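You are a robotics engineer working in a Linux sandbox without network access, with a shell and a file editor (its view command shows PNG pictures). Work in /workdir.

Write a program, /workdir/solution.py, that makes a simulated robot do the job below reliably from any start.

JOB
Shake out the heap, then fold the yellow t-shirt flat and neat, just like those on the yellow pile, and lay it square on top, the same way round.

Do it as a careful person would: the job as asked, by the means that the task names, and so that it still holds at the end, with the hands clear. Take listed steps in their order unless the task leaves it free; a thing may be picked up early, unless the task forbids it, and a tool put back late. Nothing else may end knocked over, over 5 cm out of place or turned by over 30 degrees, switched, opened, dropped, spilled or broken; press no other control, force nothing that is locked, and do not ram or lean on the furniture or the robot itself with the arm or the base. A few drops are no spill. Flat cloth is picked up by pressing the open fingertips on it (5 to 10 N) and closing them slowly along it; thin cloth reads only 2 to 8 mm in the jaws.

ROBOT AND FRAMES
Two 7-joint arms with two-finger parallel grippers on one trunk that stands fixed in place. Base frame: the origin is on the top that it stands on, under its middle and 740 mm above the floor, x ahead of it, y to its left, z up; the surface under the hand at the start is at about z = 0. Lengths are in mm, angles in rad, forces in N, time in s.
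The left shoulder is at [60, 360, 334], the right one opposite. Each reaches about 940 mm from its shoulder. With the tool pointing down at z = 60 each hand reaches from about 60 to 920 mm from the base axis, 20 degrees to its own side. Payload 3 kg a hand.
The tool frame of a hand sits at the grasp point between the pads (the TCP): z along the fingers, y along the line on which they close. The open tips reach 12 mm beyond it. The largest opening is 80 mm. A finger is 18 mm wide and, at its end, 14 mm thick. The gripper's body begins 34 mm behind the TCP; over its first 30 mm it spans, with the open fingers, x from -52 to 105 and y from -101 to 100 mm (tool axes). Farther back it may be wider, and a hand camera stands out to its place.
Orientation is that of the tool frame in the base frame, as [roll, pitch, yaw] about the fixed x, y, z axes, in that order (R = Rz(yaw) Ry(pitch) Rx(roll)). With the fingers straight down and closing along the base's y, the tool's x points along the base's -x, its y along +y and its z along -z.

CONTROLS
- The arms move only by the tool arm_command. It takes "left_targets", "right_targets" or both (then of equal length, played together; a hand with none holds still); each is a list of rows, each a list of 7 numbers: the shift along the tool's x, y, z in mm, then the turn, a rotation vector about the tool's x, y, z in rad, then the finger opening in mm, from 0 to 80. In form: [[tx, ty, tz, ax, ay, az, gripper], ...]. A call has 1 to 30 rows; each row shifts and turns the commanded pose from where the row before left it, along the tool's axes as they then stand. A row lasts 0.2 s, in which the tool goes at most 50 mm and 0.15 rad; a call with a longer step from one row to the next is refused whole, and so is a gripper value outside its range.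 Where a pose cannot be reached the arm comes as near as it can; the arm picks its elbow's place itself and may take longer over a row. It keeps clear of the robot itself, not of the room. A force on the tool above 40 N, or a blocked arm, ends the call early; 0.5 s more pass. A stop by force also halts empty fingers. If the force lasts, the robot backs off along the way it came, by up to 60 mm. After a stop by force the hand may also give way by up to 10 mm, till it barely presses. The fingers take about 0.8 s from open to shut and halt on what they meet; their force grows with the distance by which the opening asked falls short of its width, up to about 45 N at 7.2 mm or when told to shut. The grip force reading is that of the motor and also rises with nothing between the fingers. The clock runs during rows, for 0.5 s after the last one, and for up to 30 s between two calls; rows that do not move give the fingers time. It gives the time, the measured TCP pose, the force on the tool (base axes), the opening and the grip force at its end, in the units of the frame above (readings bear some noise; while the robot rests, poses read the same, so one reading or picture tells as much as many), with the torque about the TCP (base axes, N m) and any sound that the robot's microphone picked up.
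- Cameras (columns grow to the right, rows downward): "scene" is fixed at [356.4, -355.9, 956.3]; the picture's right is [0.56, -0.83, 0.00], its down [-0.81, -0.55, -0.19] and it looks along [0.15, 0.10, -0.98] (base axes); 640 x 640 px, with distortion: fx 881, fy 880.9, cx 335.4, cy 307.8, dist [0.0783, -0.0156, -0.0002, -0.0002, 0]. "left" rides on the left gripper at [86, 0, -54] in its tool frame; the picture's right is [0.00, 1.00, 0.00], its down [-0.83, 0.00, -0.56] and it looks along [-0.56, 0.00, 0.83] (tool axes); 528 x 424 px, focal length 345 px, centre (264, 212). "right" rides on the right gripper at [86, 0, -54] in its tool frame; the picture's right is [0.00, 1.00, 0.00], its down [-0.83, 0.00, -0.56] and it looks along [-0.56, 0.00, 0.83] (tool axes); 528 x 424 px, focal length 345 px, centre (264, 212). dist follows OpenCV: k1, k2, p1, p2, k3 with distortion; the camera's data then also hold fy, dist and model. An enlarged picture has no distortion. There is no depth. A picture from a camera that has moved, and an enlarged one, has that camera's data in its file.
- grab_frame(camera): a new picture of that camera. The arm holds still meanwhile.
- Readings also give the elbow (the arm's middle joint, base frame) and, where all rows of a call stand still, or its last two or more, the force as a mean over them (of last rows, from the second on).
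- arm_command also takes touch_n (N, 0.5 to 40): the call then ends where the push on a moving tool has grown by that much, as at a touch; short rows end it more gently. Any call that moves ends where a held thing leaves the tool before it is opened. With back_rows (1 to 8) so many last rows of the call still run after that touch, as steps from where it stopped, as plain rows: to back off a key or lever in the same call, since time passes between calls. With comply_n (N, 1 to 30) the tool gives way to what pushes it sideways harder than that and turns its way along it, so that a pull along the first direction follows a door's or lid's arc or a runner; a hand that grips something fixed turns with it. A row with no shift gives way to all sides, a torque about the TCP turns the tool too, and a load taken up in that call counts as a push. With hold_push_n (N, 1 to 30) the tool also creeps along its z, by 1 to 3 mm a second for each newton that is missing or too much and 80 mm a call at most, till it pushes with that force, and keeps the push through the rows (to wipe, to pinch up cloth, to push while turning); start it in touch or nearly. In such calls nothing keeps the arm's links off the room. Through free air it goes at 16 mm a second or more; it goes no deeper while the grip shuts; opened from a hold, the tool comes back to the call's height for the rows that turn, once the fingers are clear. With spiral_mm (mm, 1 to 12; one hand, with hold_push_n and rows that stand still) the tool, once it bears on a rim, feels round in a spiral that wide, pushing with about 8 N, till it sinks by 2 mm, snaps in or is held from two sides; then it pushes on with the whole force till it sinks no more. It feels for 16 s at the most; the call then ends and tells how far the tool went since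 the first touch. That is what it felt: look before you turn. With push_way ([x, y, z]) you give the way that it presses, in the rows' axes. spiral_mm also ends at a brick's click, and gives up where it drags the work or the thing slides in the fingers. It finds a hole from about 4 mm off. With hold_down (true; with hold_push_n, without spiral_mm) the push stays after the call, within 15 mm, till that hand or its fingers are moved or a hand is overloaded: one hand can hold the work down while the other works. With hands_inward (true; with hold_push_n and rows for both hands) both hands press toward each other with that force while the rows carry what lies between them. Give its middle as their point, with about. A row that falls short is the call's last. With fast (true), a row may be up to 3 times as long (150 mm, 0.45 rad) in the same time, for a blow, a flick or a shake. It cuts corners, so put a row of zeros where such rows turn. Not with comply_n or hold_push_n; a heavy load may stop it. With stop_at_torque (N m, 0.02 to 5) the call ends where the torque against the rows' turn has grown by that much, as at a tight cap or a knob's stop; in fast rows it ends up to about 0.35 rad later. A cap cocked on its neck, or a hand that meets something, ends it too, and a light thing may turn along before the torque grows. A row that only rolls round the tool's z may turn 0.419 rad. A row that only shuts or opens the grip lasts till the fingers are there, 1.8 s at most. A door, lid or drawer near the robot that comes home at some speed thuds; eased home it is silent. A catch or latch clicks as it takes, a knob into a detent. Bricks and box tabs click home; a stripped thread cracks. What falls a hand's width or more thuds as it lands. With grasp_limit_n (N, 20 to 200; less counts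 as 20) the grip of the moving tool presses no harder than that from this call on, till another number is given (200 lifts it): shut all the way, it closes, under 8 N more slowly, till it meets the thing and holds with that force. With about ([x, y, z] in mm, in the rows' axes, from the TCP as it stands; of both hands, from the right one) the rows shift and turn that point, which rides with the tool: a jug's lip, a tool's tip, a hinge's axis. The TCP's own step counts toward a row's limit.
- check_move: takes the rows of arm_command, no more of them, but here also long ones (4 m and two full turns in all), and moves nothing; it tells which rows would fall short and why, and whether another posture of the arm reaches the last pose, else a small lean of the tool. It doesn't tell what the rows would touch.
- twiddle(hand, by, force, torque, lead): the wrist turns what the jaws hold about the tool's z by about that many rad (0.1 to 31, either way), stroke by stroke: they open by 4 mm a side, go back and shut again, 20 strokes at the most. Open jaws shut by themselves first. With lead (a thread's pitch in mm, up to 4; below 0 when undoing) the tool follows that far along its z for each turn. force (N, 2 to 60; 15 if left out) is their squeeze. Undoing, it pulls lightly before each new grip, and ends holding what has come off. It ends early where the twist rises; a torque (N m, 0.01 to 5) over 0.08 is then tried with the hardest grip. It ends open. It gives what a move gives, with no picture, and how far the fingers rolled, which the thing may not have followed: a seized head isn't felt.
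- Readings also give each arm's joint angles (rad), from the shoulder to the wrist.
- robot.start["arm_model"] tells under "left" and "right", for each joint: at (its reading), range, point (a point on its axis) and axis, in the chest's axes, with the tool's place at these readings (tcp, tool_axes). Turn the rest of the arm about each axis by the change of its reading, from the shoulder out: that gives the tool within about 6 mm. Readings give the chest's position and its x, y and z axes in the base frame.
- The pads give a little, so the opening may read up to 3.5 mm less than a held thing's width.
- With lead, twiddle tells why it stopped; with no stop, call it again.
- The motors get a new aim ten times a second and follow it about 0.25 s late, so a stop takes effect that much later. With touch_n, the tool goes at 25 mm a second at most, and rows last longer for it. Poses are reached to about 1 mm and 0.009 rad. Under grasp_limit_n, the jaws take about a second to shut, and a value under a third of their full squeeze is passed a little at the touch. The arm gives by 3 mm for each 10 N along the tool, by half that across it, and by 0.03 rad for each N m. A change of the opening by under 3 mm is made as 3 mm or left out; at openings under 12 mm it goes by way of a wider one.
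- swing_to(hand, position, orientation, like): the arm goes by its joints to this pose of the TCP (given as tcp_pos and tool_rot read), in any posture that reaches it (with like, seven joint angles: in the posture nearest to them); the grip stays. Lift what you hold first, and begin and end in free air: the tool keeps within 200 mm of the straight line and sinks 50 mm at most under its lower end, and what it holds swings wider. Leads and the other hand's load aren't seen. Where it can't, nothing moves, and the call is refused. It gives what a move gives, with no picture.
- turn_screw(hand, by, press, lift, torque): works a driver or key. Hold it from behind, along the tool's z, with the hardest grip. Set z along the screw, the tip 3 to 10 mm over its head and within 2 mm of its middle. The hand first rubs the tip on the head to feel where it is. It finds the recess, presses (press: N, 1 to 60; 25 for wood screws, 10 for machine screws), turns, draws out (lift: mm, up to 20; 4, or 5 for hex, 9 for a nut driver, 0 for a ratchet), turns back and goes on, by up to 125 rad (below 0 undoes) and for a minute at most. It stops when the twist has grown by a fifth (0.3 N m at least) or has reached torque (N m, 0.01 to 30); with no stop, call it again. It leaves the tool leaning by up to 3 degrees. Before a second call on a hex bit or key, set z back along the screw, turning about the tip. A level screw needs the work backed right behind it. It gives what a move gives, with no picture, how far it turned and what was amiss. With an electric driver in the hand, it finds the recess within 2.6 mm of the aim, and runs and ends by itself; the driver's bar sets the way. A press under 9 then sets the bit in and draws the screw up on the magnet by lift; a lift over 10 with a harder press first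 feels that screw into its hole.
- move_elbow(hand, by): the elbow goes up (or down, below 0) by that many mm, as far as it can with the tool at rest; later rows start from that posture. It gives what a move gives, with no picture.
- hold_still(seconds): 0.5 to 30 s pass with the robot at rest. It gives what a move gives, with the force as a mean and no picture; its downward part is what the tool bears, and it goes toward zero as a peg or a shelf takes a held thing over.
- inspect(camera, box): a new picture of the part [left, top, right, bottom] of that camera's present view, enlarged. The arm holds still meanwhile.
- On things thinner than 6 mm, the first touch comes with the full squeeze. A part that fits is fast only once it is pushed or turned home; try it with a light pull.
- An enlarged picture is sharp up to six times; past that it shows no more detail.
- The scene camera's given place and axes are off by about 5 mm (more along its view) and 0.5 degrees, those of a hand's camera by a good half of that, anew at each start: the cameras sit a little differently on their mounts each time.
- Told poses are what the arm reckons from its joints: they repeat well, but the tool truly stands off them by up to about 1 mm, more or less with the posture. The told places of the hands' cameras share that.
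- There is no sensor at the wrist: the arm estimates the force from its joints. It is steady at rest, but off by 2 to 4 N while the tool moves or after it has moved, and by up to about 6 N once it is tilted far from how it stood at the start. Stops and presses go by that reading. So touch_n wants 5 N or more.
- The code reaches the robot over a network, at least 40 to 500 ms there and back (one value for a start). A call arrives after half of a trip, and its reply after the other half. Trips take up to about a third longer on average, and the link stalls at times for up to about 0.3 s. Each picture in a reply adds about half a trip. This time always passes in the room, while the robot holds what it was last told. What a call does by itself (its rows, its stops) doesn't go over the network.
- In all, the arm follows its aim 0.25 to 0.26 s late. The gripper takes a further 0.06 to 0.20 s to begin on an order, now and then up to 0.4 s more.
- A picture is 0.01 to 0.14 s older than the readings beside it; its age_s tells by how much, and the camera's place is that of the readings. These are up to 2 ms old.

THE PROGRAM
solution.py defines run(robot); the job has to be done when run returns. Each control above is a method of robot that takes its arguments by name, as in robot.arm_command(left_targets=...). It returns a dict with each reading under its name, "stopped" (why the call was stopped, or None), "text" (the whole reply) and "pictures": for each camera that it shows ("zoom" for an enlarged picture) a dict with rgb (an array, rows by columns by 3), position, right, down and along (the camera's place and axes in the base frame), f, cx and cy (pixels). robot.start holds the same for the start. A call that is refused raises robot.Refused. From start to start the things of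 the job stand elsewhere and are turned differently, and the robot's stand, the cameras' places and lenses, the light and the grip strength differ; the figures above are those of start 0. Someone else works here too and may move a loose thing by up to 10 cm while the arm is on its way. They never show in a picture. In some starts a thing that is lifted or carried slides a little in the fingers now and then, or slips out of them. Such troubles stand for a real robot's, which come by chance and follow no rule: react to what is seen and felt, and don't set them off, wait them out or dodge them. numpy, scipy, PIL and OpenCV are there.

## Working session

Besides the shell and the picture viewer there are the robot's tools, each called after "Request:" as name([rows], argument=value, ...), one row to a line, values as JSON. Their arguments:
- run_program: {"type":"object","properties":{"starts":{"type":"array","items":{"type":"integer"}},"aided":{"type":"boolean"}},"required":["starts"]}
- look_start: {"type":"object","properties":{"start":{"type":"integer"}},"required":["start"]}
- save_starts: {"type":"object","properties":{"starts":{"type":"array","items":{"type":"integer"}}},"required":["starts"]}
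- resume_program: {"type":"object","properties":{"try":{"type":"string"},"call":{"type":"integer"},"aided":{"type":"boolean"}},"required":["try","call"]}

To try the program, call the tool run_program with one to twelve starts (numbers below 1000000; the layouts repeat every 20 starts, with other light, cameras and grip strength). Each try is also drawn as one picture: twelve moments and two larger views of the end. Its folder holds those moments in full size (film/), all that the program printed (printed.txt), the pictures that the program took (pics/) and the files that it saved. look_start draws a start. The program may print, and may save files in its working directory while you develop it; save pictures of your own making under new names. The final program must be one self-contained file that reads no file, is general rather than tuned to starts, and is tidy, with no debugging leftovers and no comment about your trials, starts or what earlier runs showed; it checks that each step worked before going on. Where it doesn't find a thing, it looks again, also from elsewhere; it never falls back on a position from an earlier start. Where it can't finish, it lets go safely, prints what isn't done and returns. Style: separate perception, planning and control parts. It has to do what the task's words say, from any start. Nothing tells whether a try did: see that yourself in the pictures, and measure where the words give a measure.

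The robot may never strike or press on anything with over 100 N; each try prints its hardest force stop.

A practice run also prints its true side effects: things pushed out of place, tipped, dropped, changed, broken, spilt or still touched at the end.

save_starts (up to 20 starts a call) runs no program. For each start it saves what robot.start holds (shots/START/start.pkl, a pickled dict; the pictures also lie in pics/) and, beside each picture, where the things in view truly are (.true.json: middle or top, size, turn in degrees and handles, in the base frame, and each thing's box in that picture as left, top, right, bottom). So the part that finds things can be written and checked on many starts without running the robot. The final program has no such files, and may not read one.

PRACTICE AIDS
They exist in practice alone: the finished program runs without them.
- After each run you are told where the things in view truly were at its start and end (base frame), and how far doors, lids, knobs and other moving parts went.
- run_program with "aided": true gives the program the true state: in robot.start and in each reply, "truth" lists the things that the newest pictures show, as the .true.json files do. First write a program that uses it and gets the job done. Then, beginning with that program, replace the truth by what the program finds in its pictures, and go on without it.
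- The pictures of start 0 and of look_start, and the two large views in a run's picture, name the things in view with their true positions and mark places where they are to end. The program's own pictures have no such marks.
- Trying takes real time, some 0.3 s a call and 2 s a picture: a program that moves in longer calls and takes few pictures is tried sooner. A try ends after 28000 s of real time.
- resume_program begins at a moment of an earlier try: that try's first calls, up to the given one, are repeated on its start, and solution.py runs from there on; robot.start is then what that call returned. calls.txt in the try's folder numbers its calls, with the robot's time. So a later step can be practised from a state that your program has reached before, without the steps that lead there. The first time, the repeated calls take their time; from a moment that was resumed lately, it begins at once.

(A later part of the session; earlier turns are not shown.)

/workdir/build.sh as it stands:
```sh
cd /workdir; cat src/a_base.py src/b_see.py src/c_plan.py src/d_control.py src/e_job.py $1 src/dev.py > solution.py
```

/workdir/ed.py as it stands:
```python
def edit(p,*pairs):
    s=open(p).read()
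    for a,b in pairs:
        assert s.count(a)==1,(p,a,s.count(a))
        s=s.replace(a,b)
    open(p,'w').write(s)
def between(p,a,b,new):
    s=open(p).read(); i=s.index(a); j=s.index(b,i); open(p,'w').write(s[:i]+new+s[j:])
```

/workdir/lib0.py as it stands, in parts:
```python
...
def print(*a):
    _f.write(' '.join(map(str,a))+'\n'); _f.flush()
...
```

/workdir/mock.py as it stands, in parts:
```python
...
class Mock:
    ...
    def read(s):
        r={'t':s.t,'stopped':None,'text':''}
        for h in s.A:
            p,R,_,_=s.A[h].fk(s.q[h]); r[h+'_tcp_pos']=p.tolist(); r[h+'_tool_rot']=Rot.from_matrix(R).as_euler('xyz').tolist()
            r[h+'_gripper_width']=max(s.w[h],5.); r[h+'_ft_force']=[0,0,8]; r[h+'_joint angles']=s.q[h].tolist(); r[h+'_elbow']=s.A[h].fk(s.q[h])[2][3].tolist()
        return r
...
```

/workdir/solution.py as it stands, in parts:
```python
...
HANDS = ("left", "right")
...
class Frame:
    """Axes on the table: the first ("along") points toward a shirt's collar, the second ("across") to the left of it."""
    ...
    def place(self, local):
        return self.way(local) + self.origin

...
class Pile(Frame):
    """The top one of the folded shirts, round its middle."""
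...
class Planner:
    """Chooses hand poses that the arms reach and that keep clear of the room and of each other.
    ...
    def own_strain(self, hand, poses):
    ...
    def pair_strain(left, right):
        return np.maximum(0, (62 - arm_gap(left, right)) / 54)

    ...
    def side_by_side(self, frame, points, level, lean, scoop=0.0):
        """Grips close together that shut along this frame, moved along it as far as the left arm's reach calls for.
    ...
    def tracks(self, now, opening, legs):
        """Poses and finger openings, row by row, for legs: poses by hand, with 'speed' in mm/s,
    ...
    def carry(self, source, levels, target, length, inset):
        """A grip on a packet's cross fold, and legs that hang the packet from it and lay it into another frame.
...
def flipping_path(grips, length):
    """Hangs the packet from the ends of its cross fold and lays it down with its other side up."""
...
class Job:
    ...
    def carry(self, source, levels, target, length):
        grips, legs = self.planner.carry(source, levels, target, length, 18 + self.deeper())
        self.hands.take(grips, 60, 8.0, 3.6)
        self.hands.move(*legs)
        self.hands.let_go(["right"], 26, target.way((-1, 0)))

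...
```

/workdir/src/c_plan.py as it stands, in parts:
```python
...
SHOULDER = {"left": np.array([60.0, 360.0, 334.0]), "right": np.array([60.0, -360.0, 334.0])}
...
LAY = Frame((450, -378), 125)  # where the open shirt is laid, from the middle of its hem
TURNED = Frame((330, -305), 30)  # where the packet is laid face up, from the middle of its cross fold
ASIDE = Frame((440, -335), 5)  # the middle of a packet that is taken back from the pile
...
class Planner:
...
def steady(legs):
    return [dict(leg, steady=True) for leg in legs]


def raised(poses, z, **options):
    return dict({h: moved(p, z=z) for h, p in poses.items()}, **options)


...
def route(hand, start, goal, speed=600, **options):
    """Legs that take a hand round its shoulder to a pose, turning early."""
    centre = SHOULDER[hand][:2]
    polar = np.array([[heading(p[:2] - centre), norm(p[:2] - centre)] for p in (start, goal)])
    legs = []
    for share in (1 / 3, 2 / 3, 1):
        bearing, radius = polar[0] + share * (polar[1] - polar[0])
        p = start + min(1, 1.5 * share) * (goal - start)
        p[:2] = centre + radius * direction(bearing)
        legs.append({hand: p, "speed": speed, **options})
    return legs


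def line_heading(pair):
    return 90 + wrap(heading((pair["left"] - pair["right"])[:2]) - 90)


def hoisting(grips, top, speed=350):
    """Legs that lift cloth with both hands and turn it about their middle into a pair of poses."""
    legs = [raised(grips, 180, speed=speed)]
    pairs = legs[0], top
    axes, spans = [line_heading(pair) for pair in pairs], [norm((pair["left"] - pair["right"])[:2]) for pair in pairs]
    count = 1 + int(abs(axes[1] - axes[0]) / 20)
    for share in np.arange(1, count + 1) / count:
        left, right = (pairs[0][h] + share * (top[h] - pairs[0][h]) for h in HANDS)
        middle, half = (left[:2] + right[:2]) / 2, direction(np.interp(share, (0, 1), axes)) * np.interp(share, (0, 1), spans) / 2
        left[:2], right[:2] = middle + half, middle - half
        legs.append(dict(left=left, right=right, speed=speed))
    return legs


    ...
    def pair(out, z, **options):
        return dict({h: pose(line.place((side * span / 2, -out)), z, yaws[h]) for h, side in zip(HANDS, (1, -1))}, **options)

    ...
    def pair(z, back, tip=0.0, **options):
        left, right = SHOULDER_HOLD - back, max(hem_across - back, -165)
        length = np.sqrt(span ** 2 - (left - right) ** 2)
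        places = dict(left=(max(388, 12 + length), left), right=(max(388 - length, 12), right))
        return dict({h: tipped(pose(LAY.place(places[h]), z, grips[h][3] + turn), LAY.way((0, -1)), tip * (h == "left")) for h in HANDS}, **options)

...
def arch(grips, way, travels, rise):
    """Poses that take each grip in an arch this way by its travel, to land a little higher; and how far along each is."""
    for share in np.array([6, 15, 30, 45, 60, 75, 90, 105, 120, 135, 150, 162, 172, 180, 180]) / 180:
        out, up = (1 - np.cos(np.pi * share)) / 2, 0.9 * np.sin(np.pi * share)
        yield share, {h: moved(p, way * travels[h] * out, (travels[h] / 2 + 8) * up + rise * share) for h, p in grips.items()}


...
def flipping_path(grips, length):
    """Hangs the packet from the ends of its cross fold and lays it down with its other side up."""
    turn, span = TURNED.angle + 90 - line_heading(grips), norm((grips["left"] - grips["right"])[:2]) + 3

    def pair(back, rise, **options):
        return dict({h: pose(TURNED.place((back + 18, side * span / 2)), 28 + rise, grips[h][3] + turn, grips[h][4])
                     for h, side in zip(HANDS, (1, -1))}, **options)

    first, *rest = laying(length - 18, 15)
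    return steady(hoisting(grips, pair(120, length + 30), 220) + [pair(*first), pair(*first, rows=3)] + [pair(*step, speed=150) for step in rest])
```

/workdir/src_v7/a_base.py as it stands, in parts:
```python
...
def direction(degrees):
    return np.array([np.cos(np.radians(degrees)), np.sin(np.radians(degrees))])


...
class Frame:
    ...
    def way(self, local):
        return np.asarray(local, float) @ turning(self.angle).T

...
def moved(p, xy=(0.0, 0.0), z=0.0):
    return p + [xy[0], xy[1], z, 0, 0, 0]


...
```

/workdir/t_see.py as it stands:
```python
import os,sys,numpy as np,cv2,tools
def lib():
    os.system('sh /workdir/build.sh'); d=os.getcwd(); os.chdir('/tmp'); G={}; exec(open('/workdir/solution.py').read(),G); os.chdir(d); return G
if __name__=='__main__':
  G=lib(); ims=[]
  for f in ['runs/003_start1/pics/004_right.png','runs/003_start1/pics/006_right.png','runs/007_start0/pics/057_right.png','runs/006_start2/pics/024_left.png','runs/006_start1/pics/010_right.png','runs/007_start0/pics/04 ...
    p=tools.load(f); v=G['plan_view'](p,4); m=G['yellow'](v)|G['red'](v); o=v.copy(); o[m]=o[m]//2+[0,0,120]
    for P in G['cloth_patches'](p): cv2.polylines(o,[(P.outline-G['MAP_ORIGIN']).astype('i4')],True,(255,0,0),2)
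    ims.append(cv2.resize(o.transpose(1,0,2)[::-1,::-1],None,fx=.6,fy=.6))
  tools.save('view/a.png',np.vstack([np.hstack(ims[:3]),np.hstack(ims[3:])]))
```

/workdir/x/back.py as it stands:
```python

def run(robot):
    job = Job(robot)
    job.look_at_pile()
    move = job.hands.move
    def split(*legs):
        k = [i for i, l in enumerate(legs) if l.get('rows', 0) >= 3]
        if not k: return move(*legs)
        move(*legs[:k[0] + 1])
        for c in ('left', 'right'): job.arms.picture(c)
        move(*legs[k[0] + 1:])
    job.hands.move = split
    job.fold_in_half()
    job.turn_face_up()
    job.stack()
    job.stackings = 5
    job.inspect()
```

```bash
cd /workdir && cat > t_k3.py <<'EOF'
import numpy as np,os
os.system('sh build.sh'); os.chdir('/tmp'); exec(open('/workdir/solution.py').read())
note=lambda *a:None
P=Planner(); P.pile=Pile((250,-575),7)
pk=Frame((252,-114),125)
grips=P.side_by_side(pk,{h:pk.place((-98,s*73)) for h,s in zip(HANDS,(-1,1))},8,22,6)
def strains(legs):
    P.leant=lambda track,hands,exact:track
    tr,_=P.tracks(grips,{h:0 for h in HANDS},legs)
    l,r=(P.own_strain(h,tr[h]) for h in HANDS)
    return np.column_stack([l[0],r[0],0.7*P.pair_strain(l[1],r[1])])
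for a in (5,15,25,35):
  for x in (280,300,320,340):
    row=[]
    for y in (-270,-300,-330,-360):
        TURNED=Frame((x,y),a); s=strains(flipping_path(grips,222))[8:]
        try:
            g,legs=P.carry(Frame(TURNED.place((113,0)),a),(0,42),Frame((109,-553),11),228,18)
            c=P.own_strain('right',np.array([g['right']]+[l['right'] for l in legs[:6]]))[0].max()
        except Setback: c=9
        m=s.max(0); row.append('L%.1f/%.1f R%.1f/%.1f P%.1f C%.1f'%(m[1],m[2],m[3],m[5],m[6],c))
    print(a,x,' | '.join(row))
EOF
python3 t_k3.py
```

```text
5 280 L0.0/2.7 R0.6/1.1 P0.4 C0.7 | L0.0/2.5 R0.6/1.1 P0.5 C0.8 | L0.0/1.2 R0.6/1.1 P0.5 C0.8 | L0.0/0.0 R0.6/1.6 P0.5 C0.7
5 300 L0.0/3.6 R0.3/0.1 P0.5 C0.5 | L0.0/2.5 R0.3/0.1 P0.5 C0.5 | L0.0/1.4 R0.3/0.2 P0.5 C0.5 | L0.0/0.0 R0.2/0.4 P0.5 C0.5
5 320 L0.0/4.4 R0.0/0.0 P0.5 C0.1 | L0.0/2.8 R0.0/0.0 P0.5 C0.1 | L0.0/1.4 R0.0/0.0 P0.5 C0.1 | L0.0/1.0 R0.0/0.0 P0.6 C0.1
5 340 L0.0/4.7 R0.0/0.0 P0.6 C0.0 | L0.0/3.1 R0.0/0.0 P0.6 C0.0 | L0.0/2.5 R0.0/0.0 P0.6 C0.0 | L0.0/2.5 R0.0/0.0 P0.6 C0.0
15 280 L0.0/1.5 R0.4/0.8 P0.4 C0.7 | L0.0/1.5 R0.5/0.8 P0.4 C0.8 | L0.0/1.1 R0.6/1.0 P0.5 C0.8 | L0.0/1.1 R0.6/1.5 P0.6 C0.7
15 300 L0.0/2.3 R0.1/0.0 P0.4 C0.3 | L0.0/2.3 R0.1/0.0 P0.5 C0.4 | L0.0/2.3 R0.2/0.0 P0.5 C0.4 | L0.0/2.1 R0.2/0.4 P0.6 C0.3
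15 320 L0.0/3.4 R0.0/0.0 P0.5 C0.0 | L0.0/3.4 R0.0/0.0 P0.5 C0.0 | L0.0/3.4 R0.0/0.0 P0.5 C0.0 | L0.0/2.1 R0.0/0.0 P0.6 C0.0
15 340 L0.0/3.7 R0.0/0.0 P0.5 C0.0 | L0.0/3.7 R0.0/0.0 P0.5 C0.0 | L0.0/3.7 R0.0/0.0 P0.5 C0.0 | L0.0/2.1 R0.0/0.0 P0.6 C0.0
25 280 L0.0/0.0 R0.3/2.3 P0.4 C0.5 | L0.0/0.0 R0.5/0.4 P0.5 C0.6 | L0.0/0.0 R0.6/0.9 P0.6 C0.6 | L0.0/0.0 R0.6/1.4 P0.7 C0.6
25 300 L0.0/0.9 R0.0/2.3 P0.4 C0.2 | L0.0/0.9 R0.1/0.4 P0.5 C0.2 | L0.0/0.9 R0.2/0.0 P0.6 C0.2 | L0.0/0.9 R0.2/0.3 P0.7 C0.2
25 320 L0.0/1.8 R0.0/2.3 P0.4 C0.0 | L0.0/1.8 R0.0/0.4 P0.5 C0.0 | L0.0/1.8 R0.0/0.0 P0.6 C0.0 | L0.0/1.4 R0.0/0.0 P0.7 C0.0
25 340 L0.0/2.7 R0.0/2.3 P0.4 C0.0 | L0.0/2.7 R0.0/0.4 P0.5 C0.0 | L0.0/2.7 R0.0/0.0 P0.6 C0.0 | L0.0/2.3 R0.0/0.0 P0.7 C0.0
35 280 L0.0/0.0 R0.3/1.8 P0.5 C0.4 | L0.0/0.0 R0.5/1.1 P0.6 C0.5 | L0.0/0.1 R0.6/1.1 P0.8 C0.5 | L0.0/0.9 R0.6/1.3 P0.9 C0.4
35 300 L0.0/0.0 R0.0/2.3 P0.5 C0.0 | L0.0/0.0 R0.1/2.3 P0.7 C0.1 | L0.0/0.0 R0.2/1.9 P0.8 C0.1 | L0.0/0.0 R0.3/0.3 P0.9 C0.0
35 320 L0.0/0.1 R0.0/3.5 P0.6 C0.0 | L0.0/0.1 R0.0/3.5 P0.7 C0.0 | L0.0/0.1 R0.0/1.9 P0.8 C0.0 | L0.0/0.1 R0.0/0.3 P0.9 C0.0
35 340 L0.0/1.1 R0.0/3.9 P0.6 C0.6 | L0.0/1.1 R0.0/3.6 P0.7 C0.0 | L0.0/1.1 R0.0/1.9 P0.8 C0.0 | L0.0/1.1 R0.0/0.3 P0.9 C0.0
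```

```bash
cd /workdir && sed -i 's/TURNED = Frame((330, -305), 30)/TURNED = Frame((298, -320), 26)/' src/c_plan.py && python3 t_back.py 4 && sh build.sh x/back.py
```

```text
   SWING right [-0.3  -0.16  0.48  1.76  0.18  2.1   0.2 ] -> [ 0.11 -0.14  0.11  1.76  0.15  2.09  0.25]
grips {left:[490 -304 16.78 -131 -22 0.00] right:[370 -396 16.48 37 18.00 0.00]}
  plan 15 strain [0.00 0.59 0.88 1.08 0.00 1.17 0.56] at 8 lean [0.00 0.00]
  plan 5 strain [0.00 0.00 0.00 0.88 0.00 0.00 0.52] at 0 lean [3.39 6.95]
grips {left:[366 -139 23 -143 -22 -6.00] right:[246 -229 23 37 22 6.00]}
  plan 20 strain [0.00 0.00 0.00 0.74 0.00 0.00 0.87] at 19 lean [3.72 4.75]
  plan 37 strain [0.00 0.00 0.65 1.10 0.00 0.00 0.83] at 1 lean [0.00 0.00]
BAD  t=35.0 30 {'l': ([379, -195, 122], 'err 0', 'mar 0.72 j6', 'own 291', 'q3 -0.1'), 'r': ([446, -333, 122], 'err 0', 'mar 0.04 j4', 'own 66', 'q3 -0.2')} gap (38, 0, 2, 4) jump 0.21
  plan 5 strain [0.00 0.00 0.00 0.75 0.00 1.74 0.27] at 2 lean [12.80 27]
SETBACK no room for the arms

   SWING right [-0.3  -0.16  0.48  1.76  0.18  2.1   0.2 ] -> [ 0.11 -0.14  0.11  1.76  0.15  2.09  0.25]
grips {left:[472 -312 16.78 -137 -22 0.00] right:[351 -386 16.48 31 18.00 0.00]}
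  plan 18 strain [0.00 0.75 0.13 0.36 0.00 0.00 0.70] at 17 lean [10.08 5.92]
  plan 15 strain [0.00 0.70 0.17 1.05 0.00 0.40 0.77] at 10 lean [0.00 0.00]
  plan 5 strain [0.00 0.00 0.00 0.97 0.00 0.00 0.74] at 0 lean [6.01 7.92]
grips {left:[384 -165 23 -149 -22 -6.00] right:[262 -239 23 31 22 6.00]}
  plan 18 strain [0.00 0.00 0.00 0.58 0.00 0.00 1.00] at 17 lean [13.01 8.01]
  plan 40 strain [0.00 0.00 0.59 0.92 0.00 0.00 0.96] at 0 lean [0.00 0.00]
  plan 5 strain [0.00 0.00 0.00 0.77 0.00 1.76 0.32] at 2 lean [13.74 27]
SETBACK no room for the arms

   SWING right [-0.3  -0.16  0.48  1.76  0.18  2.1   0.2 ] -> [ 0.11 -0.14  0.11  1.76  0.15  2.09  0.25]
grips {left:[498 -302 16.78 -127 -22 0.00] right:[373 -412 16.48 41 18.00 0.00]}
  plan 18 strain [0.00 0.61 1.09 0.15 0.00 0.00 0.33] at 16 lean [6.97 4.48]
  plan 15 strain [0.00 0.53 1.26 1.77 0.00 2.38 0.32] at 9 lean [0.00 0.00]
SETBACK no room for the arms

   SWING right [-0.3  -0.16  0.48  1.76  0.18  2.1   0.2 ] -> [ 0.11 -0.14  0.11  1.76  0.15  2.09  0.25]
grips {left:[492 -300 16.78 -133 -22 0.00] right:[381 -379 16.48 35 18.00 0.00]}
  plan 18 strain [0.00 0.70 0.66 0.25 0.00 0.00 0.67] at 17 lean [7.15 8.94]
  plan 15 strain [0.00 0.64 0.95 0.63 0.00 0.00 0.73] at 2 lean [0.00 0.00]
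  plan 5 strain [0.00 0.00 0.00 0.53 0.00 0.00 0.70] at 0 lean [6.03 4.50]
grips {left:[384 -143 23 -145 -22 -6.00] right:[271 -222 23 35 22 6.00]}
  plan 20 strain [0.00 0.00 0.00 0.51 0.00 0.00 0.98] at 19 lean [3.08 3.41]
  plan 40 strain [0.00 0.00 0.63 0.53 0.00 0.08 0.94] at 0 lean [0.00 0.00]
  plan 5 strain [0.00 0.00 0.00 0.79 0.00 1.79 0.32] at 2 lean [15.23 26]
SETBACK no room for the arms
```

```bash
cd /workdir && sed -i 's/TURNED = Frame((298, -320), 26)/TURNED = Frame((320, -352), 30)/' src/c_plan.py && cat > e1.py <<'EOF'
from ed import *
edit('src/c_plan.py',('''    legs = []
    for share, poses in arch(grips, strip.way((1, 0)), travels, 24):
        bow = strip.way((0, -22 * np.sin(np.pi * share)))
''','''    legs, lack = [], max(0, 252 - (grips["right"][:2] - SHOULDER["right"][:2]) @ strip.way((0, -1)))
    for share, poses in arch(grips, strip.way((1, 0)), travels, 24):
        bow = strip.way((0, -lack * np.sin(np.pi * share)))
'''))
EOF
python3 e1.py; python3 t_back.py 4
```

```text
   SWING right [-0.3  -0.16  0.48  1.76  0.18  2.1   0.2 ] -> [ 0.11 -0.14  0.11  1.76  0.15  2.09  0.25]
grips {left:[490 -304 16.78 -131 -22 0.00] right:[370 -396 16.48 37 18.00 0.00]}
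  plan 15 strain [0.00 0.59 0.99 1.05 0.00 1.16 0.56] at 8 lean [0.00 0.00]
  plan 5 strain [0.00 0.00 0.00 0.88 0.00 0.00 0.52] at 0 lean [3.39 6.95]
grips {left:[366 -139 23 -143 -22 -6.00] right:[246 -229 23 37 22 6.00]}
  plan 20 strain [0.00 0.00 0.00 0.74 0.00 0.00 0.87] at 19 lean [3.72 4.75]
  plan 40 strain [0.00 0.00 0.82 1.10 0.00 0.00 0.83] at 1 lean [0.00 0.00]
BAD  t=35.0 30 {'l': ([433, -198, 165], 'err 0', 'mar 0.85 j6', 'own 303', 'q3 -0.1'), 'r': ([510, -331, 165], 'err 0', 'mar 0.04 j4', 'own 66', 'q3 -0.2')} gap (38, 0, 2, 4) jump 0.21
  plan 5 strain [0.00 0.00 0.00 0.57 0.00 0.84 0.31] at 2 lean [13.79 19.84]
   SWING left [ 0.69 -0.4  -0.34  2.24 -0.14  1.29 -0.11] -> [ 0.3  -0.38 -0.    2.24 -0.    1.28 -0.22]
   SWING right [-0.34 -0.16  0.52  1.76  0.19  2.1   0.2 ] -> [ 0.11 -0.14  0.11  1.76  0.15  2.09  0.25]
carry plan 0.80 -29 [336 -347 23 -60 21 9.00] [169 -588 71 -74 18.95 27]
grips {right:[336 -347 23 -60 21 9.00]}

   SWING right [-0.3  -0.16  0.48  1.76  0.18  2.1   0.2 ] -> [ 0.11 -0.14  0.11  1.76  0.15  2.09  0.25]
grips {left:[472 -312 16.78 -137 -22 0.00] right:[351 -386 16.48 31 18.00 0.00]}
  plan 18 strain [0.00 0.75 0.13 0.36 0.00 0.00 0.70] at 17 lean [10.08 5.92]
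  plan 15 strain [0.00 0.70 0.00 1.11 0.00 0.66 0.76] at 10 lean [0.00 0.00]
BAD  t=16.6 15 {'l': ([331, -80, 41], 'err 0', 'mar 0.52 j2', 'own 307', 'q3 0.1'), 'r': ([210, -153, 40], 'err 0', 'mar 0.04 j4', 'own 83', 'q3 0.3')} gap (24, 13, 2, 4) jump 0.17
  plan 5 strain [0.00 0.00 0.00 0.97 0.00 0.00 0.74] at 0 lean [6.01 7.92]
grips {left:[384 -165 23 -149 -22 -6.00] right:[262 -239 23 31 22 6.00]}
  plan 18 strain [0.00 0.00 0.00 0.58 0.00 0.00 1.00] at 17 lean [13.02 8.52]
  plan 40 strain [0.00 0.00 1.04 0.92 0.00 0.00 0.96] at 26 lean [0.00 0.00]
  plan 5 strain [0.00 0.00 0.00 0.59 0.00 0.90 0.33] at 2 lean [15.17 20]
   SWING left [ 0.68 -0.4  -0.33  2.24 -0.13  1.29 -0.11] -> [ 0.3  -0.38 -0.    2.24 -0.    1.28 -0.22]
   SWING right [-0.36 -0.16  0.54  1.76  0.19  2.11  0.19] -> [ 0.11 -0.14  0.11  1.76  0.15  2.09  0.25]
carry plan 0.80 -17 [336 -348 23 -60 33 9.00] [23 -573 71 -64 30 29]
grips {right:[336 -348 23 -60 33 9.00]}

   SWING right [-0.3  -0.16  0.48  1.76  0.18  2.1   0.2 ] -> [ 0.11 -0.14  0.11  1.76  0.15  2.09  0.25]
grips {left:[498 -302 16.78 -127 -22 0.00] right:[373 -412 16.48 41 18.00 0.00]}
  plan 18 strain [0.00 0.61 1.09 0.15 0.00 0.00 0.33] at 16 lean [6.97 4.48]
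  plan 15 strain [0.00 0.53 1.97 1.58 0.00 1.20 0.34] at 2 lean [0.00 0.00]
SETBACK no room for the arms

   SWING right [-0.3  -0.16  0.48  1.76  0.18  2.1   0.2 ] -> [ 0.11 -0.14  0.11  1.76  0.15  2.09  0.25]
grips {left:[492 -300 16.78 -133 -22 0.00] right:[381 -379 16.48 35 18.00 0.00]}
  plan 18 strain [0.00 0.70 0.66 0.25 0.00 0.00 0.67] at 17 lean [7.15 8.94]
  plan 15 strain [0.00 0.63 0.40 0.92 0.00 0.77 0.71] at 9 lean [0.00 0.00]
  plan 5 strain [0.00 0.00 0.00 0.53 0.00 0.00 0.70] at 0 lean [6.05 4.52]
grips {left:[384 -143 23 -145 -22 -6.00] right:[271 -222 23 35 22 6.00]}
  plan 20 strain [0.00 0.00 0.00 0.51 0.00 0.00 0.98] at 19 lean [3.08 3.41]
  plan 40 strain [0.00 0.00 1.10 0.53 0.00 0.00 0.94] at 26 lean [0.00 0.00]
  plan 5 strain [0.00 0.00 0.00 0.61 0.00 0.95 0.34] at 2 lean [15.98 21]
   SWING left [ 0.65 -0.4  -0.3   2.24 -0.12  1.29 -0.12] -> [ 0.3  -0.38 -0.    2.24 -0.    1.28 -0.22]
   SWING right [-0.36 -0.16  0.54  1.76  0.19  2.11  0.19] -> [ 0.11 -0.14  0.11  1.76  0.15  2.09  0.25]
carry plan 0.80 -17 [336 -348 23 -60 33 9.00] [109 -566 71 -85 30 29]
grips {right:[336 -348 23 -60 33 9.00]}
```

```bash
cd /workdir && cat > e1.py <<'EOF'
from ed import *
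edit('src/c_plan.py',("-lack * np.sin(np.pi * share)","-lack * np.sin(np.pi * share ** 1.6)"),
("def hoisting(grips, top, speed=350):","def hoisting(grips, top, speed=350, shift=(0, 0)):"),
("    legs = [raised(grips, 180, speed=speed)]\n","    legs = [dict({h: moved(p, shift, 180) for h, p in grips.items()}, speed=speed)]\n"),
("    return steady(hoisting(grips, pair(120, length + 30), 220) + [pair(*first), pair(*first, rows=3)] + [pair(*step, speed=150) for step in rest])",
"    hoist = hoisting(grips, pair(120, length + 30), 220, 35 * direction(line_heading(grips)))\n    return steady(hoist + [pair(*first), pair(*first, rows=3)] + [pair(*step, speed=150) for step in rest])"))
EOF
python3 e1.py; python3 t_back.py 4 | grep -v SWING; sh build.sh x/back.py
```

```text
grips {left:[490 -304 16.78 -131 -22 0.00] right:[370 -396 16.48 37 18.00 0.00]}
  plan 15 strain [0.00 0.59 0.53 0.94 0.00 1.14 0.58] at 8 lean [0.00 0.00]
  plan 5 strain [0.00 0.00 0.00 0.88 0.00 0.00 0.52] at 0 lean [3.39 6.95]
grips {left:[366 -139 23 -143 -22 -6.00] right:[246 -229 23 37 22 6.00]}
  plan 20 strain [0.00 0.00 0.00 0.74 0.00 0.00 0.87] at 19 lean [3.72 4.75]
  plan 41 strain [0.00 0.00 0.82 0.82 0.00 0.00 0.85] at 0 lean [0.00 0.00]
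  plan 5 strain [0.00 0.00 0.00 0.57 0.00 0.84 0.31] at 2 lean [13.79 19.84]
carry plan 0.80 -29 [336 -347 23 -60 21 9.00] [169 -588 71 -74 18.95 27]
grips {right:[336 -347 23 -60 21 9.00]}

grips {left:[472 -312 16.78 -137 -22 0.00] right:[351 -386 16.48 31 18.00 0.00]}
  plan 18 strain [0.00 0.75 0.13 0.36 0.00 0.00 0.70] at 17 lean [10.08 5.92]
  plan 15 strain [0.00 0.69 0.00 1.04 0.00 0.45 0.77] at 10 lean [0.00 0.00]
  plan 5 strain [0.00 0.00 0.00 0.97 0.00 0.00 0.74] at 0 lean [6.01 7.92]
grips {left:[384 -165 23 -149 -22 -6.00] right:[262 -239 23 31 22 6.00]}
  plan 18 strain [0.00 0.00 0.00 0.58 0.00 0.00 1.00] at 17 lean [12.76 8.04]
  plan 41 strain [0.00 0.00 1.04 0.65 0.00 0.00 0.98] at 27 lean [0.00 0.00]
  plan 5 strain [0.00 0.00 0.00 0.59 0.00 0.90 0.33] at 2 lean [15.17 20]
carry plan 0.80 -17 [336 -348 23 -60 33 9.00] [23 -573 71 -64 30 29]
grips {right:[336 -348 23 -60 33 9.00]}

grips {left:[498 -302 16.78 -127 -22 0.00] right:[373 -412 16.48 41 18.00 0.00]}
  plan 18 strain [0.00 0.61 1.09 0.15 0.00 0.00 0.33] at 16 lean [6.97 4.48]
  plan 15 strain [0.00 0.53 1.15 1.53 0.00 0.94 0.36] at 13 lean [0.00 0.00]
SETBACK no room for the arms

grips {left:[492 -300 16.78 -133 -22 0.00] right:[381 -379 16.48 35 18.00 0.00]}
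  plan 18 strain [0.00 0.70 0.66 0.25 0.00 0.00 0.67] at 17 lean [7.15 8.94]
  plan 15 strain [0.00 0.63 0.40 0.92 0.00 0.77 0.71] at 9 lean [0.00 0.00]
  plan 5 strain [0.00 0.00 0.00 0.53 0.00 0.00 0.70] at 0 lean [6.05 4.52]
grips {left:[384 -143 23 -145 -22 -6.00] right:[271 -222 23 35 22 6.00]}
  plan 20 strain [0.00 0.00 0.00 0.51 0.00 0.00 0.98] at 19 lean [3.08 3.41]
  plan 41 strain [0.00 0.00 1.10 0.26 0.00 0.00 0.96] at 27 lean [0.00 0.00]
  plan 5 strain [0.00 0.00 0.00 0.61 0.00 0.95 0.34] at 2 lean [15.98 21]
carry plan 0.80 -17 [336 -348 23 -60 33 9.00] [109 -566 71 -85 30 29]
grips {right:[336 -348 23 -60 33 9.00]}
```

Request:
resume_program(try="020_start42", call=69, aided=true)

```text
start 42: the program ran to its end; ended at 328 s after 39 calls; force stops 0; side effects: none; picture: runs/023_start42/film.png
truly, at the start (base frame, mm): yellow t-shirt middle [311.0, -352.0, 32.0], its own corners (two of the hem, then the upper outer ends) [[315.0, -431.0, 1.0], [306.0, -359.0, 1.0], [409.0, -303.0, 1.0], [234.0, -407.0, 1.0]], the middle of its top edge [333.0, -268.0, 5.0], 20% lying open; caddy leaflet middle [624.0, 35.0, 133.0], turned -90.0 degrees; checked cloth middle [545.0, -605.0, 18.0], its own corners [[558.0, -573.0, 1.0], [453.0, -569.0, 37.0], [486.0, -541.0, 25.0], [600.0, -737.0, 6.0]], 30% lying open; folded yellow t-shirt middle [252.0, -580.0, 31.0], turned -83.0 degrees; folded yellow t-shirt middle [263.0, -571.0, 10.0], turned -86.0 degrees
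truly, at the end (base frame, mm): yellow t-shirt middle [257.0, -586.0, 60.0], its own corners (two of the hem, then the upper outer ends) [[345.0, -557.0, 43.0], [334.0, -608.0, 53.0], [317.0, -550.0, 74.0], [294.0, -612.0, 64.0]], the middle of its top edge [366.0, -588.0, 43.0], 25% lying open; folded yellow t-shirt middle [252.0, -580.0, 31.0], turned -83.0 degrees; folded yellow t-shirt middle [263.0, -571.0, 10.0], turned -86.0 degrees; caddy leaflet middle [624.0, 35.0, 133.0], turned -90.0 degrees
```

Request:
resume_program(try="020_start45", call=70, aided=true)

```text
start 45: the program ran to its end; ended at 334 s after 40 calls; force stops 0; side effects: none; picture: runs/024_start45/film.png
truly, at the start (base frame, mm): yellow t-shirt middle [307.0, -355.0, 35.0], its own corners (two of the hem, then the upper outer ends) [[263.0, -348.0, 1.0], [313.0, -328.0, 2.0], [423.0, -345.0, 1.0], [268.0, -413.0, 1.0]], the middle of its top edge [337.0, -355.0, 56.0], 18% lying open; caddy leaflet middle [624.0, 35.0, 133.0], turned -90.0 degrees; folded yellow t-shirt middle [251.0, -597.0, 31.0], turned -90.0 degrees; checked cloth middle [545.0, -604.0, 18.0], its own corners [[558.0, -573.0, 1.0], [454.0, -569.0, 37.0], [487.0, -541.0, 25.0], [600.0, -737.0, 6.0]], 30% lying open; folded yellow t-shirt middle [261.0, -594.0, 10.0], turned -93.0 degrees; teal caddy middle [245.0, 135.0, 13.0], turned -90.0 degrees
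truly, at the end (base frame, mm): yellow t-shirt middle [253.0, -598.0, 59.0], its own corners (two of the hem, then the upper outer ends) [[359.0, -568.0, 43.0], [342.0, -619.0, 53.0], [327.0, -575.0, 71.0], [265.0, -621.0, 62.0]], the middle of its top edge [362.0, -595.0, 66.0], 26% lying open; folded yellow t-shirt middle [251.0, -597.0, 31.0], turned -90.0 degrees; folded yellow t-shirt middle [261.0, -594.0, 10.0], turned -93.0 degrees; caddy leaflet middle [624.0, 35.0, 133.0], turned -90.0 degrees
```

```bash
cd /workdir; ls runs | tail -3; for d in runs/023* runs/024*; do cut -c1-250 $d/log.txt; done
```

```text
022_start42
023_start42
024_start45
13:24:26
  plan 6 strain [0.00 0.00 0.00 0.00] at 0 lean [0.00]
 #1 t=216.2/2  r[249 -550 380] w80.0 F[1, 2, 2] q3=-0.3 e[-60 -359 638] 
 #2 TRUE right [[467 -344 17.00] [424 -354 12.00] [279 -62 12.00] [234 -104 21]] [190 -23 2.00] 0.50 37 box [[125 -82 15.00] [378 -406 9.00] [507 -313 13.00] [224 19.00 2.00]]
pile [[[247 -580] 6.67 0.95]]
  plan 7 strain [0.00 0.00 0.00 0.00] at 0 lean [0.00]
 #3 t=219.6/6  r[431 -240 500] w80.0 F[0, 1, 0] q3=0.1 e[98 -345 658] 
 #4 TRUE right [[467 -344 17.00] [424 -354 12.00] [279 -62 12.00] [234 -104 21]] [190 -23 2.00] 0.50 37 box [[125 -82 15.00] [378 -406 9.00] [507 -313 13.00] [224 19.00 2.00]]
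look strip 73337
packet [309 -192] 127 size 428 174 out 8.16 full 0.98
half fold {left:345 right:339}
grips {left:[488 -309 16.78 -131 -22 0.00] right:[380 -387 16.48 37 18.00 0.00]}
  plan 18 strain [0.00 0.75 0.18 0.28 0.00 0.00 0.66] at 17 lean [9.67 8.15]
 #5 t=227.0/18  l[491 -307 22] w34.1 F[1, -1, 0] q3=0.2 e[270 111 359] r[381 -383 22] w33.7 F[-3, 0, 2] q3=-0.1 e[225 -360 616] 
 #6 t=228.7/29 PUSH l[491 -308 18.80] w34.2 F[1, 1, 6] q3=0.2 e[269 110 355] r[380 -384 18.40] w33.7 F[-1, 1, 5] q3=-0.1 e[228 -361 614] 
 #7 t=234.9/64 PUSH l[491 -308 18.90] w5.3 F[-1, 0, 6] q3=0.2 e[269 110 354] r[379 -384 18.40] w2.9 F[-2, 0, 7] q3=-0.1 e[228 -361 614] 
  plan 15 strain [0.00 0.67 0.06 0.90 0.00 1.25 0.66] at 8 lean [0.00 0.00]
 #8 t=239.2/93  l[278 -34 39] w4.7 F[0, -3, 2] q3=0.7 e[244 257 583] r[176 -116 40] w2.9 F[0, 1, 2] q3=0.5 e[132 -263 638] 
  plan 5 strain [0.00 0.00 0.00 0.69 0.00 0.00 0.54] at 0 lean [4.14 4.90]
 #9 t=243.9/122  l[264 -15.10 134] w21.7 F[0, 0, 1] q3=1.5 e[164 321 641] r[161 -97 134] w21.8 F[0, 2, 3] q3=0.5 e[22 -335 658] 
  plan 15 strain [0.00 0.00 0.00 0.38 0.00 0.00 0.27] at 0 lean [5.62 3.64]
 #10 t=249.2/127  l[480 230 420] w79.6 F[1, 0, 1] q3=2.4 e[75 486 635] r[432 -242 499] w79.6 F[0, 0, -1] q3=-0.1 e[100 -353 658] 
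 #11 t=254.1/130 swing_to l[480 230 420] w79.6 F[1, 0, 2] q3=0.0 e[22 371 658] r[432 -242 499] w79.6 F[0, 0, -1] q3=-0.1 e[100 -353 658] 
 #12 TRUE right [[218 -24 6.00] [185 -52 9.00] [282 -70 9.00] [233 -114 19.00]] [196 -26 2.00] 0.26 40 box [[131 -84 15.00] [255 -245 21] [385 -145 5.00] [233 15.00 2.00]]
look packet 38479
packet [254 -112] 127 size 225 180 out 1.97 full 0.95
grips {left:[368 -143 23 -143 -22 -6.00] right:[251 -228 23 37 22 6.00]}
  plan 20 strain [0.00 0.00 0.00 0.65 0.00 0.00 0.92] at 19 lean [10.86 7.03]
 #13 t=262.6/143  l[369 -143 29] w49.7 F[0, 0, 1] q3=0.6 e[293 213 509] r[254 -227 28] w49.7 F[-2, 0, 3] q3=0.1 e[172 -290 633] 
 #14 t=264.2/154 PUSH l[366 -145 19.50] w49.7 F[1, 2, 6] q3=0.5 e[295 209 504] r[252 -228 23] w49.7 F[0, 0, 3] q3=0.1 e[179 -286 629] 
 #15 t=265.9/165 PUSH l[366 -145 19.20] w49.7 F[2, 2, 8] q3=0.5 e[295 209 504] r[251 -228 19.60] w49.7 F[0, 0, 8] q3=0.1 e[182 -285 628] 
 #16 t=268.1/184 PUSH l[366 -145 21] w6.8 F[1, 1, 7] q3=0.5 e[295 210 504] r[252 -228 22] w6.6 F[-1, 1, 9] q3=0.1 e[178 -286 629] 
  plan 26 strain [0.00 0.00 0.07 0.72 0.00 0.00 0.91] at 0 lean [0.00 0.00]
 #17 t=274.0/227  l[500 -163 248] w6.4 F[2, -4, 3] q3=0.3 e[204 241 602] r[573 -292 249] w6.2 F[-2, 2, 4] q3=-0.2 e[135 -346 652] 
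 #18 TRUE left [[496 -211 58] [551 -291 59] [525 -196 105] [545 -253 126]] [538 -225 35] 0.09 260 box [[452 -191 87] [526 -330 81] [587 -300 191] [499 -148 230]]
 #19 TRUE right [[495 -211 58] [550 -292 59] [524 -196 105] [544 -253 126]] [535 -227 35] 0.08 260 box [[451 -191 87] [525 -331 82] [586 -300 190] [499 -148 230]]
  plan 15 strain [0.00 0.00 1.17 0.00 0.00 0.00 0.54] at 1 lean [0.00 0.00]
 #20 t=278.1/256  l[299 -278 30] w6.4 F[4, -1, 4] q3=-0.1 e[158 95 499] r[373 -406 30] w6.2 F[-1, 1, 6] q3=-0.4 e[223 -354 617] 
  plan 5 strain [0.00 0.00 0.00 0.60 0.00 0.97 0.32] at 2 lean [14.91 20]
 #21 t=285.2/288  l[277 -290 122] w26.4 F[2, 0, 2] q3=-0.3 e[107 113 543] r[351 -418 123] w26.3 F[1, 0, 1] q3=-0.5 e[84 -393 658] 
  plan 19 strain [0.00 0.00 0.00 0.17 0.00 0.00 0.35] at 2 lean [12.75 12.67]
 #22 t=291.2/294  l[480 230 419] w80.0 F[0, -1, 2] q3=-0.1 e[26 386 658] r[249 -550 379] w80.0 F[0, 0, 1] q3=-0.1 e[-47 -332 641] 
 #23 TRUE right [[441 -226 2.00] [498 -333 2.00] [423 -247 26] [434 -319 11.00]] [490 -243 2.00] 0.28 35 box [[271 -287 23] [347 -425 26] [535 -330 14.00] [435 -178 7.00]]
pile [[[248 -580] 6.77 0.95]]
  plan 7 strain [0.00 0.00 0.00 0.00] at 0 lean [0.00]
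 #24 t=295.4/299  r[431 -242 500] w80.0 F[-2, 1, 1] q3=0.3 e[95 -340 658] 
 #25 TRUE right [[441 -226 2.00] [498 -333 2.00] [423 -247 26] [434 -319 11.00]] [490 -243 2.00] 0.28 35 box [[271 -287 23] [347 -425 26] [535 -330 14.00] [435 -178 7.00]]
look turned 41721
packet [404 -308] 32 size 239 188 out 12.23 full 0.93
flower [8.02 7.17] -0.22
carry plan 0.80 -29 [320 -365 23 -58 21 9.00] [162 -593 71 -74 18.95 27]
grips {right:[320 -365 23 -58 21 9.00]}
  plan 10 strain [0.73 0.00 0.00 0.00] at 8 lean [11.98]
 #26 t=299.6/305  r[321 -367 28] w60.1 F[-2, 0, 2] q3=0.2 e[197 -378 630] 
 #27 t=301.2/313 PUSH r[319 -364 21] w60.1 F[-1, 1, 0] q3=0.2 e[206 -379 625] 
 #28 t=302.9/322 PUSH r[319 -364 21] w60.1 F[-2, -2, 8] q3=0.2 e[207 -379 625] 
 #29 t=305.3/336 PUSH r[320 -362 18.00] w4.0 F[1, 1, 10] q3=0.2 e[211 -380 623] 
  plan 24 strain [0.58 0.00 0.00 0.00] at 1 lean [0.00]
 #30 t=310.8/366  r[428 -561 299] w3.9 F[-2, 1, 2] q3=-0.1 e[67 -371 660] 
 #31 TRUE left [[440 -548 93] [411 -588 97] [456 -532 139] [423 -588 155]] [469 -569 80] 0.10 309 box [[383 -483 268] [373 -619 119] [458 -646 97] [450 -479 92]]
 #32 TRUE right [[439 -546 93] [411 -586 97] [454 -530 139] [423 -586 155]] [469 -567 79] 0.09 309 box [[381 -485 269] [374 -616 118] [458 -644 96] [444 -478 92]]
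  plan 17 strain [0.51 0.00 0.63 0.00] at 16 lean [0.00]
 #33 t=316.1/402  r[163 -590 70] w3.8 F[-3, 0, 4] q3=-0.6 e[87 -446 648] 
  plan 5 strain [0.56 0.00 0.72 0.00] at 0 lean [7.37]
 #34 t=318.4/414  r[138 -593 164] w25.7 F[-4, 0, 1] q3=-0.6 e[-1.90 -354 655] 
  plan 12 strain [0.17 0.00 0.00 0.00] at 2 lean [9.61]
 #35 t=322.3/417  r[431 -242 500] w80.0 F[0, 1, 2] q3=0.5 e[93 -331 658] 
 #36 t=323.9/418 swing_to l[479 230 419] w80.0 F[0, -1, 1] q3=-0.1 e[26 386 658] r[430 -241 500] w80.0 F[-1, 1, 2] q3=0.2 e[95 -344 658] 
 #37 TRUE right [[345 -557 43] [334 -608 53] [317 -550 74] [294 -612 64]] [366 -588 43] 0.25 87 box [[171 -507 52] [157 -655 70] [361 -673 47] [356 -495 49]]
  plan 6 strain [0.00 0.00 0.00 0.00] at 0 lean [0.00]
 #38 t=327.8/423  r[250 -551 380] w80.0 F[1, 0, 1] q3=-0.3 e[-58 -360 639] 
 #39 TRUE right [[345 -557 43] [334 -608 53] [317 -550 74] [294 -612 64]] [366 -588 43] 0.25 87 box [[171 -507 52] [157 -655 70] [361 -673 47] [356 -495 49]]
look stacked
stacked [7.72 -12.29] -2.07
13:32:45
  plan 6 strain [0.00 0.00 0.00 0.00] at 0 lean [0.00]
 #1 t=215.5/2  r[250 -550 380] w79.9 F[1, 1, -1] q3=-0.3 e[-60 -359 638] 
 #2 TRUE right [[488 -344 23] [431 -347 13.00] [269 -61 11.00] [231 -125 17.00]] [193 -46 2.00] 0.50 32 box [[125 -102 8.00] [389 -415 6.00] [512 -320 12.00] [269 -2.00 14.00]]
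pile [[[247 -594] -0.16 0.96]]
  plan 7 strain [0.00 0.00 0.00 0.00] at 0 lean [0.00]
 #3 t=219.1/9  r[430 -240 500] w79.9 F[-1, 0, 0] q3=0.1 e[96 -345 658] 
 #4 TRUE right [[488 -344 23] [431 -347 13.00] [269 -61 11.00] [231 -125 17.00]] [193 -46 2.00] 0.50 32 box [[125 -102 8.00] [389 -415 6.00] [512 -320 12.00] [269 -2.00 14.00]]
look strip 75467
packet [317 -200] 130 size 434 180 out 8.26 full 0.97
half fold {left:332 right:315}
grips {left:[487 -309 16.78 -128 -22 0.00] right:[379 -388 16.48 40 18.00 0.00]}
  plan 18 strain [0.00 0.60 0.53 0.28 0.00 0.00 0.64] at 17 lean [9.61 7.98]
 #5 t=225.4/18  l[488 -308 25] w34.1 F[0, 0, 0] q3=0.2 e[266 109 369] r[381 -388 23] w33.6 F[-1, 1, 2] q3=-0.1 e[224 -362 616] 
 #6 t=227.1/29 PUSH l[486 -310 19.40] w33.8 F[1, 2, 4] q3=0.2 e[265 107 364] r[381 -389 18.80] w33.6 F[-1, 1, 3] q3=-0.1 e[228 -362 614] 
 #7 t=228.8/38 PUSH l[486 -310 19.20] w33.8 F[1, 2, 6] q3=0.2 e[265 107 363] r[381 -389 18.30] w33.6 F[0, 1, 5] q3=-0.1 e[229 -362 614] 
 #8 t=235.1/76 PUSH l[486 -311 19.30] w2.6 F[0, 0, 6] q3=0.2 e[265 107 363] r[381 -389 17.90] w6.5 F[-2, 0, 7] q3=-0.1 e[229 -362 613] 
  plan 15 strain [0.00 0.52 0.34 1.27 0.00 1.00 0.64] at 12 lean [0.00 0.00]
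 #9 t=238.8/104  l[272 -54 36] w2.6 F[0, 0, 3] q3=0.6 e[232 233 581] r[177 -147 38] w6.2 F[0, 1, 1] q3=0.4 e[127 -271 641] 
  plan 5 strain [0.00 0.00 0.16 1.22 0.00 0.00 0.46] at 0 lean [5.68 8.22]
 #10 t=247.0/157  l[256 -35 130] w21.6 F[1, 1, -1] q3=1.3 e[183 315 633] r[160 -129 132] w22.1 F[-2, 0, 0] q3=0.5 e[17.80 -342 657] 
  plan 15 strain [0.00 0.00 0.00 0.53 0.00 0.00 0.32] at 0 lean [7.44 8.44]
 #11 t=252.6/168  l[482 229 420] w79.9 F[0, -1, 1] q3=2.4 e[76 487 635] r[430 -239 500] w79.9 F[-2, 2, 0] q3=-0.1 e[100 -354 658] 
 #12 t=257.6/176 swing_to l[480 230 420] w79.9 F[1, -2, 1] q3=0.0 e[21 371 658] r[430 -239 500] w79.9 F[-2, 2, 1] q3=-0.1 e[99 -354 658] 
 #13 TRUE right [[231 -20 13.00] [188 -62 17.00] [278 -66 5.00] [237 -133 11.00]] [203 -50 2.00] 0.25 49 box [[133 -106 6.00] [246 -256 13.00] [386 -143 15.00] [273 -7.00 7.00]]
look packet 38209
packet [254 -121] 127 size 216 188 out 2.73 full 0.94
grips {left:[369 -139 23 -143 -22 -6.00] right:[246 -236 23 37 22 6.00]}
  plan 20 strain [0.00 0.00 0.00 0.83 0.00 0.00 0.80] at 19 lean [8.12 7.52]
 #14 t=267.4/197  l[372 -139 29] w49.9 F[0, 0, 1] q3=0.5 e[281 204 517] r[250 -233 28] w49.9 F[-2, 2, 2] q3=0.0 e[170 -290 634] 
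 #15 t=269.1/213 PUSH l[369 -140 19.80] w49.9 F[0, 1, 2] q3=0.5 e[283 201 511] r[248 -234 21] w49.9 F[0, 2, 3] q3=0.0 e[177 -286 630] 
 #16 t=270.8/228 PUSH l[368 -141 18.20] w49.7 F[0, 3, 8] q3=0.5 e[283 200 511] r[247 -234 19.30] w49.9 F[1, 2, 7] q3=0.0 e[179 -284 628] 
 #17 t=273.3/254 PUSH l[367 -142 17.60] w8.6 F[0, 1, 9] q3=0.5 e[284 200 510] r[247 -234 21] w7.9 F[-1, 2, 10] q3=0.0 e[177 -286 630] 
  plan 26 strain [0.00 0.00 0.00 0.87 0.00 0.00 0.82] at 0 lean [0.00 0.00]
 #18 t=279.2/321  l[489 -161 237] w7.7 F[1, -3, 0] q3=0.3 e[197 236 603] r[568 -302 241] w7.2 F[-3, 1, 0] q3=-0.3 e[134 -348 652] 
 #19 TRUE left [[496 -201 51] [536 -277 57] [519 -208 88] [542 -255 148]] [529 -228 48] 0.09 257 box [[454 -209 65] [514 -332 89] [584 -310 208] [483 -147 230]]
 #20 TRUE right [[503 -197 51] [548 -270 56] [525 -204 89] [545 -253 148]] [538 -224 49] 0.08 257 box [[465 -194 89] [522 -326 84] [587 -304 196] [483 -147 230]]
  plan 13 strain [0.00 0.00 1.08 0.00 0.00 0.00 0.45] at 0 lean [0.00 0.00]
 #21 t=283.1/355  l[296 -274 30] w7.7 F[2, 0, 2] q3=-0.1 e[152 95 501] r[377 -411 28] w7.2 F[0, 2, 6] q3=-0.5 e[227 -353 615] 
  plan 5 strain [0.00 0.00 0.00 0.52 0.00 0.66 0.32] at 2 lean [13.34 19.18]
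 #22 t=286.6/381  l[274 -286 123] w25.9 F[1, 0, 0] q3=-0.2 e[113 119 548] r[355 -424 120] w26.2 F[-2, 0, 0] q3=-0.5 e[88 -393 658] 
  plan 18 strain [0.00 0.00 0.00 0.16 0.00 0.00 0.41] at 1 lean [10.98 11.24]
 #23 t=291.9/385  l[480 230 420] w79.9 F[0, 0, 0] q3=-0.2 e[31 400 657] r[248 -551 379] w79.7 F[0, 1, -1] q3=-0.2 e[-51 -338 641] 
 #24 TRUE right [[443 -225 9.00] [489 -305 4.00] [437 -250 18.00] [407 -330 18.00]] [469 -249 2.00] 0.27 37 box [[264 -289 28] [359 -438 26] [517 -354 1.00] [427 -185 16.00]]
pile [[[248 -593] -0.16 0.96]]
  plan 7 strain [0.00 0.00 0.00 0.00] at 0 lean [0.00]
 #25 t=295.4/390  r[430 -241 502] w79.7 F[-2, 1, 0] q3=0.3 e[95 -341 658] 
 #26 TRUE right [[443 -225 9.00] [489 -305 4.00] [437 -250 18.00] [407 -330 18.00]] [469 -249 2.00] 0.27 37 box [[264 -289 28] [359 -438 26] [517 -354 1.00] [427 -185 16.00]]
look turned 41558
packet [393 -313] 33 size 223 196 out 7.73 full 0.95
flower [1.40 2.92] 11.44
carry plan 0.80 -26 [317 -366 23 -57 24 9.00] [169 -596 71 -80 22 27]
grips {right:[317 -366 23 -57 24 9.00]}
  plan 10 strain [0.63 0.00 0.00 0.00] at 8 lean [10.82]
 #27 t=299.6/397  r[319 -366 27] w59.5 F[1, 0, 1] q3=0.1 e[199 -379 629] 
 #28 t=301.3/409 PUSH r[318 -364 21] w59.5 F[0, -1, 1] q3=0.1 e[207 -380 625] 
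 #29 t=303.0/420 PUSH r[318 -364 21] w59.5 F[1, -2, 8] q3=0.1 e[208 -379 625] 
 #30 t=309.3/469 PUSH r[319 -362 18.60] w7.2 F[1, 1, 8] q3=0.1 e[211 -380 623] 
  plan 24 strain [0.50 0.00 0.00 0.00] at 1 lean [0.00]
 #31 t=314.8/504  r[420 -598 280] w6.5 F[0, 0, 1] q3=-0.2 e[84 -391 658] 
 #32 TRUE left [[433 -569 76] [408 -608 95] [450 -574 121] [425 -618 180]] [464 -594 87] 0.10 294 box [[360 -545 262] [407 -681 263] [460 -672 138] [442 -512 112]]
 #33 TRUE right [[438 -571 77] [414 -609 95] [454 -575 122] [427 -618 180]] [470 -595 88] 0.10 294 box [[360 -546 261] [407 -681 263] [463 -676 103] [444 -514 111]]
  plan 16 strain [0.28 0.00 0.63 0.00] at 15 lean [0.00]
 #34 t=319.3/537  r[170 -595 70] w6.5 F[2, 0, 1] q3=-0.6 e[94 -452 646] 
  plan 5 strain [0.45 0.00 0.70 0.00] at 0 lean [6.53]
 #35 t=325.9/577  r[146 -595 164] w26.4 F[0, 0, 0] q3=-0.6 e[1.10 -357 655] 
  plan 12 strain [0.16 0.00 0.00 0.00] at 1 lean [8.85]
 #36 t=329.2/580  r[428 -242 503] w79.9 F[-1, 1, 0] q3=0.4 e[92 -332 658] 
 #37 t=330.8/581 swing_to l[480 230 419] w79.9 F[1, 0, 0] q3=-0.2 e[31 400 657] r[430 -240 500] w79.9 F[-1, 1, 1] q3=0.1 e[96 -346 658] 
 #38 TRUE right [[359 -568 43] [342 -619 53] [327 -575 71] [265 -621 62]] [362 -595 66] 0.26 88 box [[153 -679 60] [343 -700 45] [355 -517 59] [171 -507 52]]
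  plan 6 strain [0.00 0.00 0.00 0.00] at 0 lean [0.00]
 #39 t=333.8/586  r[251 -550 381] w79.9 F[-1, 0, -2] q3=-0.3 e[-59 -361 638] 
 #40 TRUE right [[359 -568 43] [342 -619 53] [327 -575 71] [265 -621 62]] [362 -595 66] 0.26 88 box [[153 -679 60] [343 -700 45] [355 -517 59] [171 -507 52]]
look stacked
stacked [-0.81 -5.08] -8.38
```

```bash
cd /workdir && ls runs/023_start42/pics/*.png runs/024_start45/pics/*.png runs/023_start42/film; python3 ov.py 4 1.0 023:42:packet,turned 024:45:packet,turned
```

```text
runs/023_start42/pics/096_right.png
runs/023_start42/pics/098_right.png
runs/023_start42/pics/100_right.png
runs/023_start42/pics/111_right.png
runs/023_start42/pics/118_left.png
runs/023_start42/pics/119_right.png
runs/023_start42/pics/124_right.png
runs/023_start42/pics/126_right.png
runs/023_start42/pics/133_left.png
runs/023_start42/pics/134_right.png
runs/023_start42/pics/140_right.png
runs/023_start42/pics/142_right.png
runs/024_start45/pics/096_right.png
runs/024_start45/pics/098_right.png
runs/024_start45/pics/100_right.png
runs/024_start45/pics/112_right.png
runs/024_start45/pics/119_left.png
runs/024_start45/pics/120_right.png
runs/024_start45/pics/125_right.png
runs/024_start45/pics/127_right.png
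runs/024_start45/pics/134_left.png
runs/024_start45/pics/135_right.png
runs/024_start45/pics/141_right.png
runs/024_start45/pics/143_right.png

runs/023_start42/film:
00_214s.png
01_227s.png
02_227s.png
03_239s.png
04_254s.png
05_268s.png
06_268s.png
07_285s.png
08_301s.png
09_318s.png
10_318s.png
11_328s.png
```

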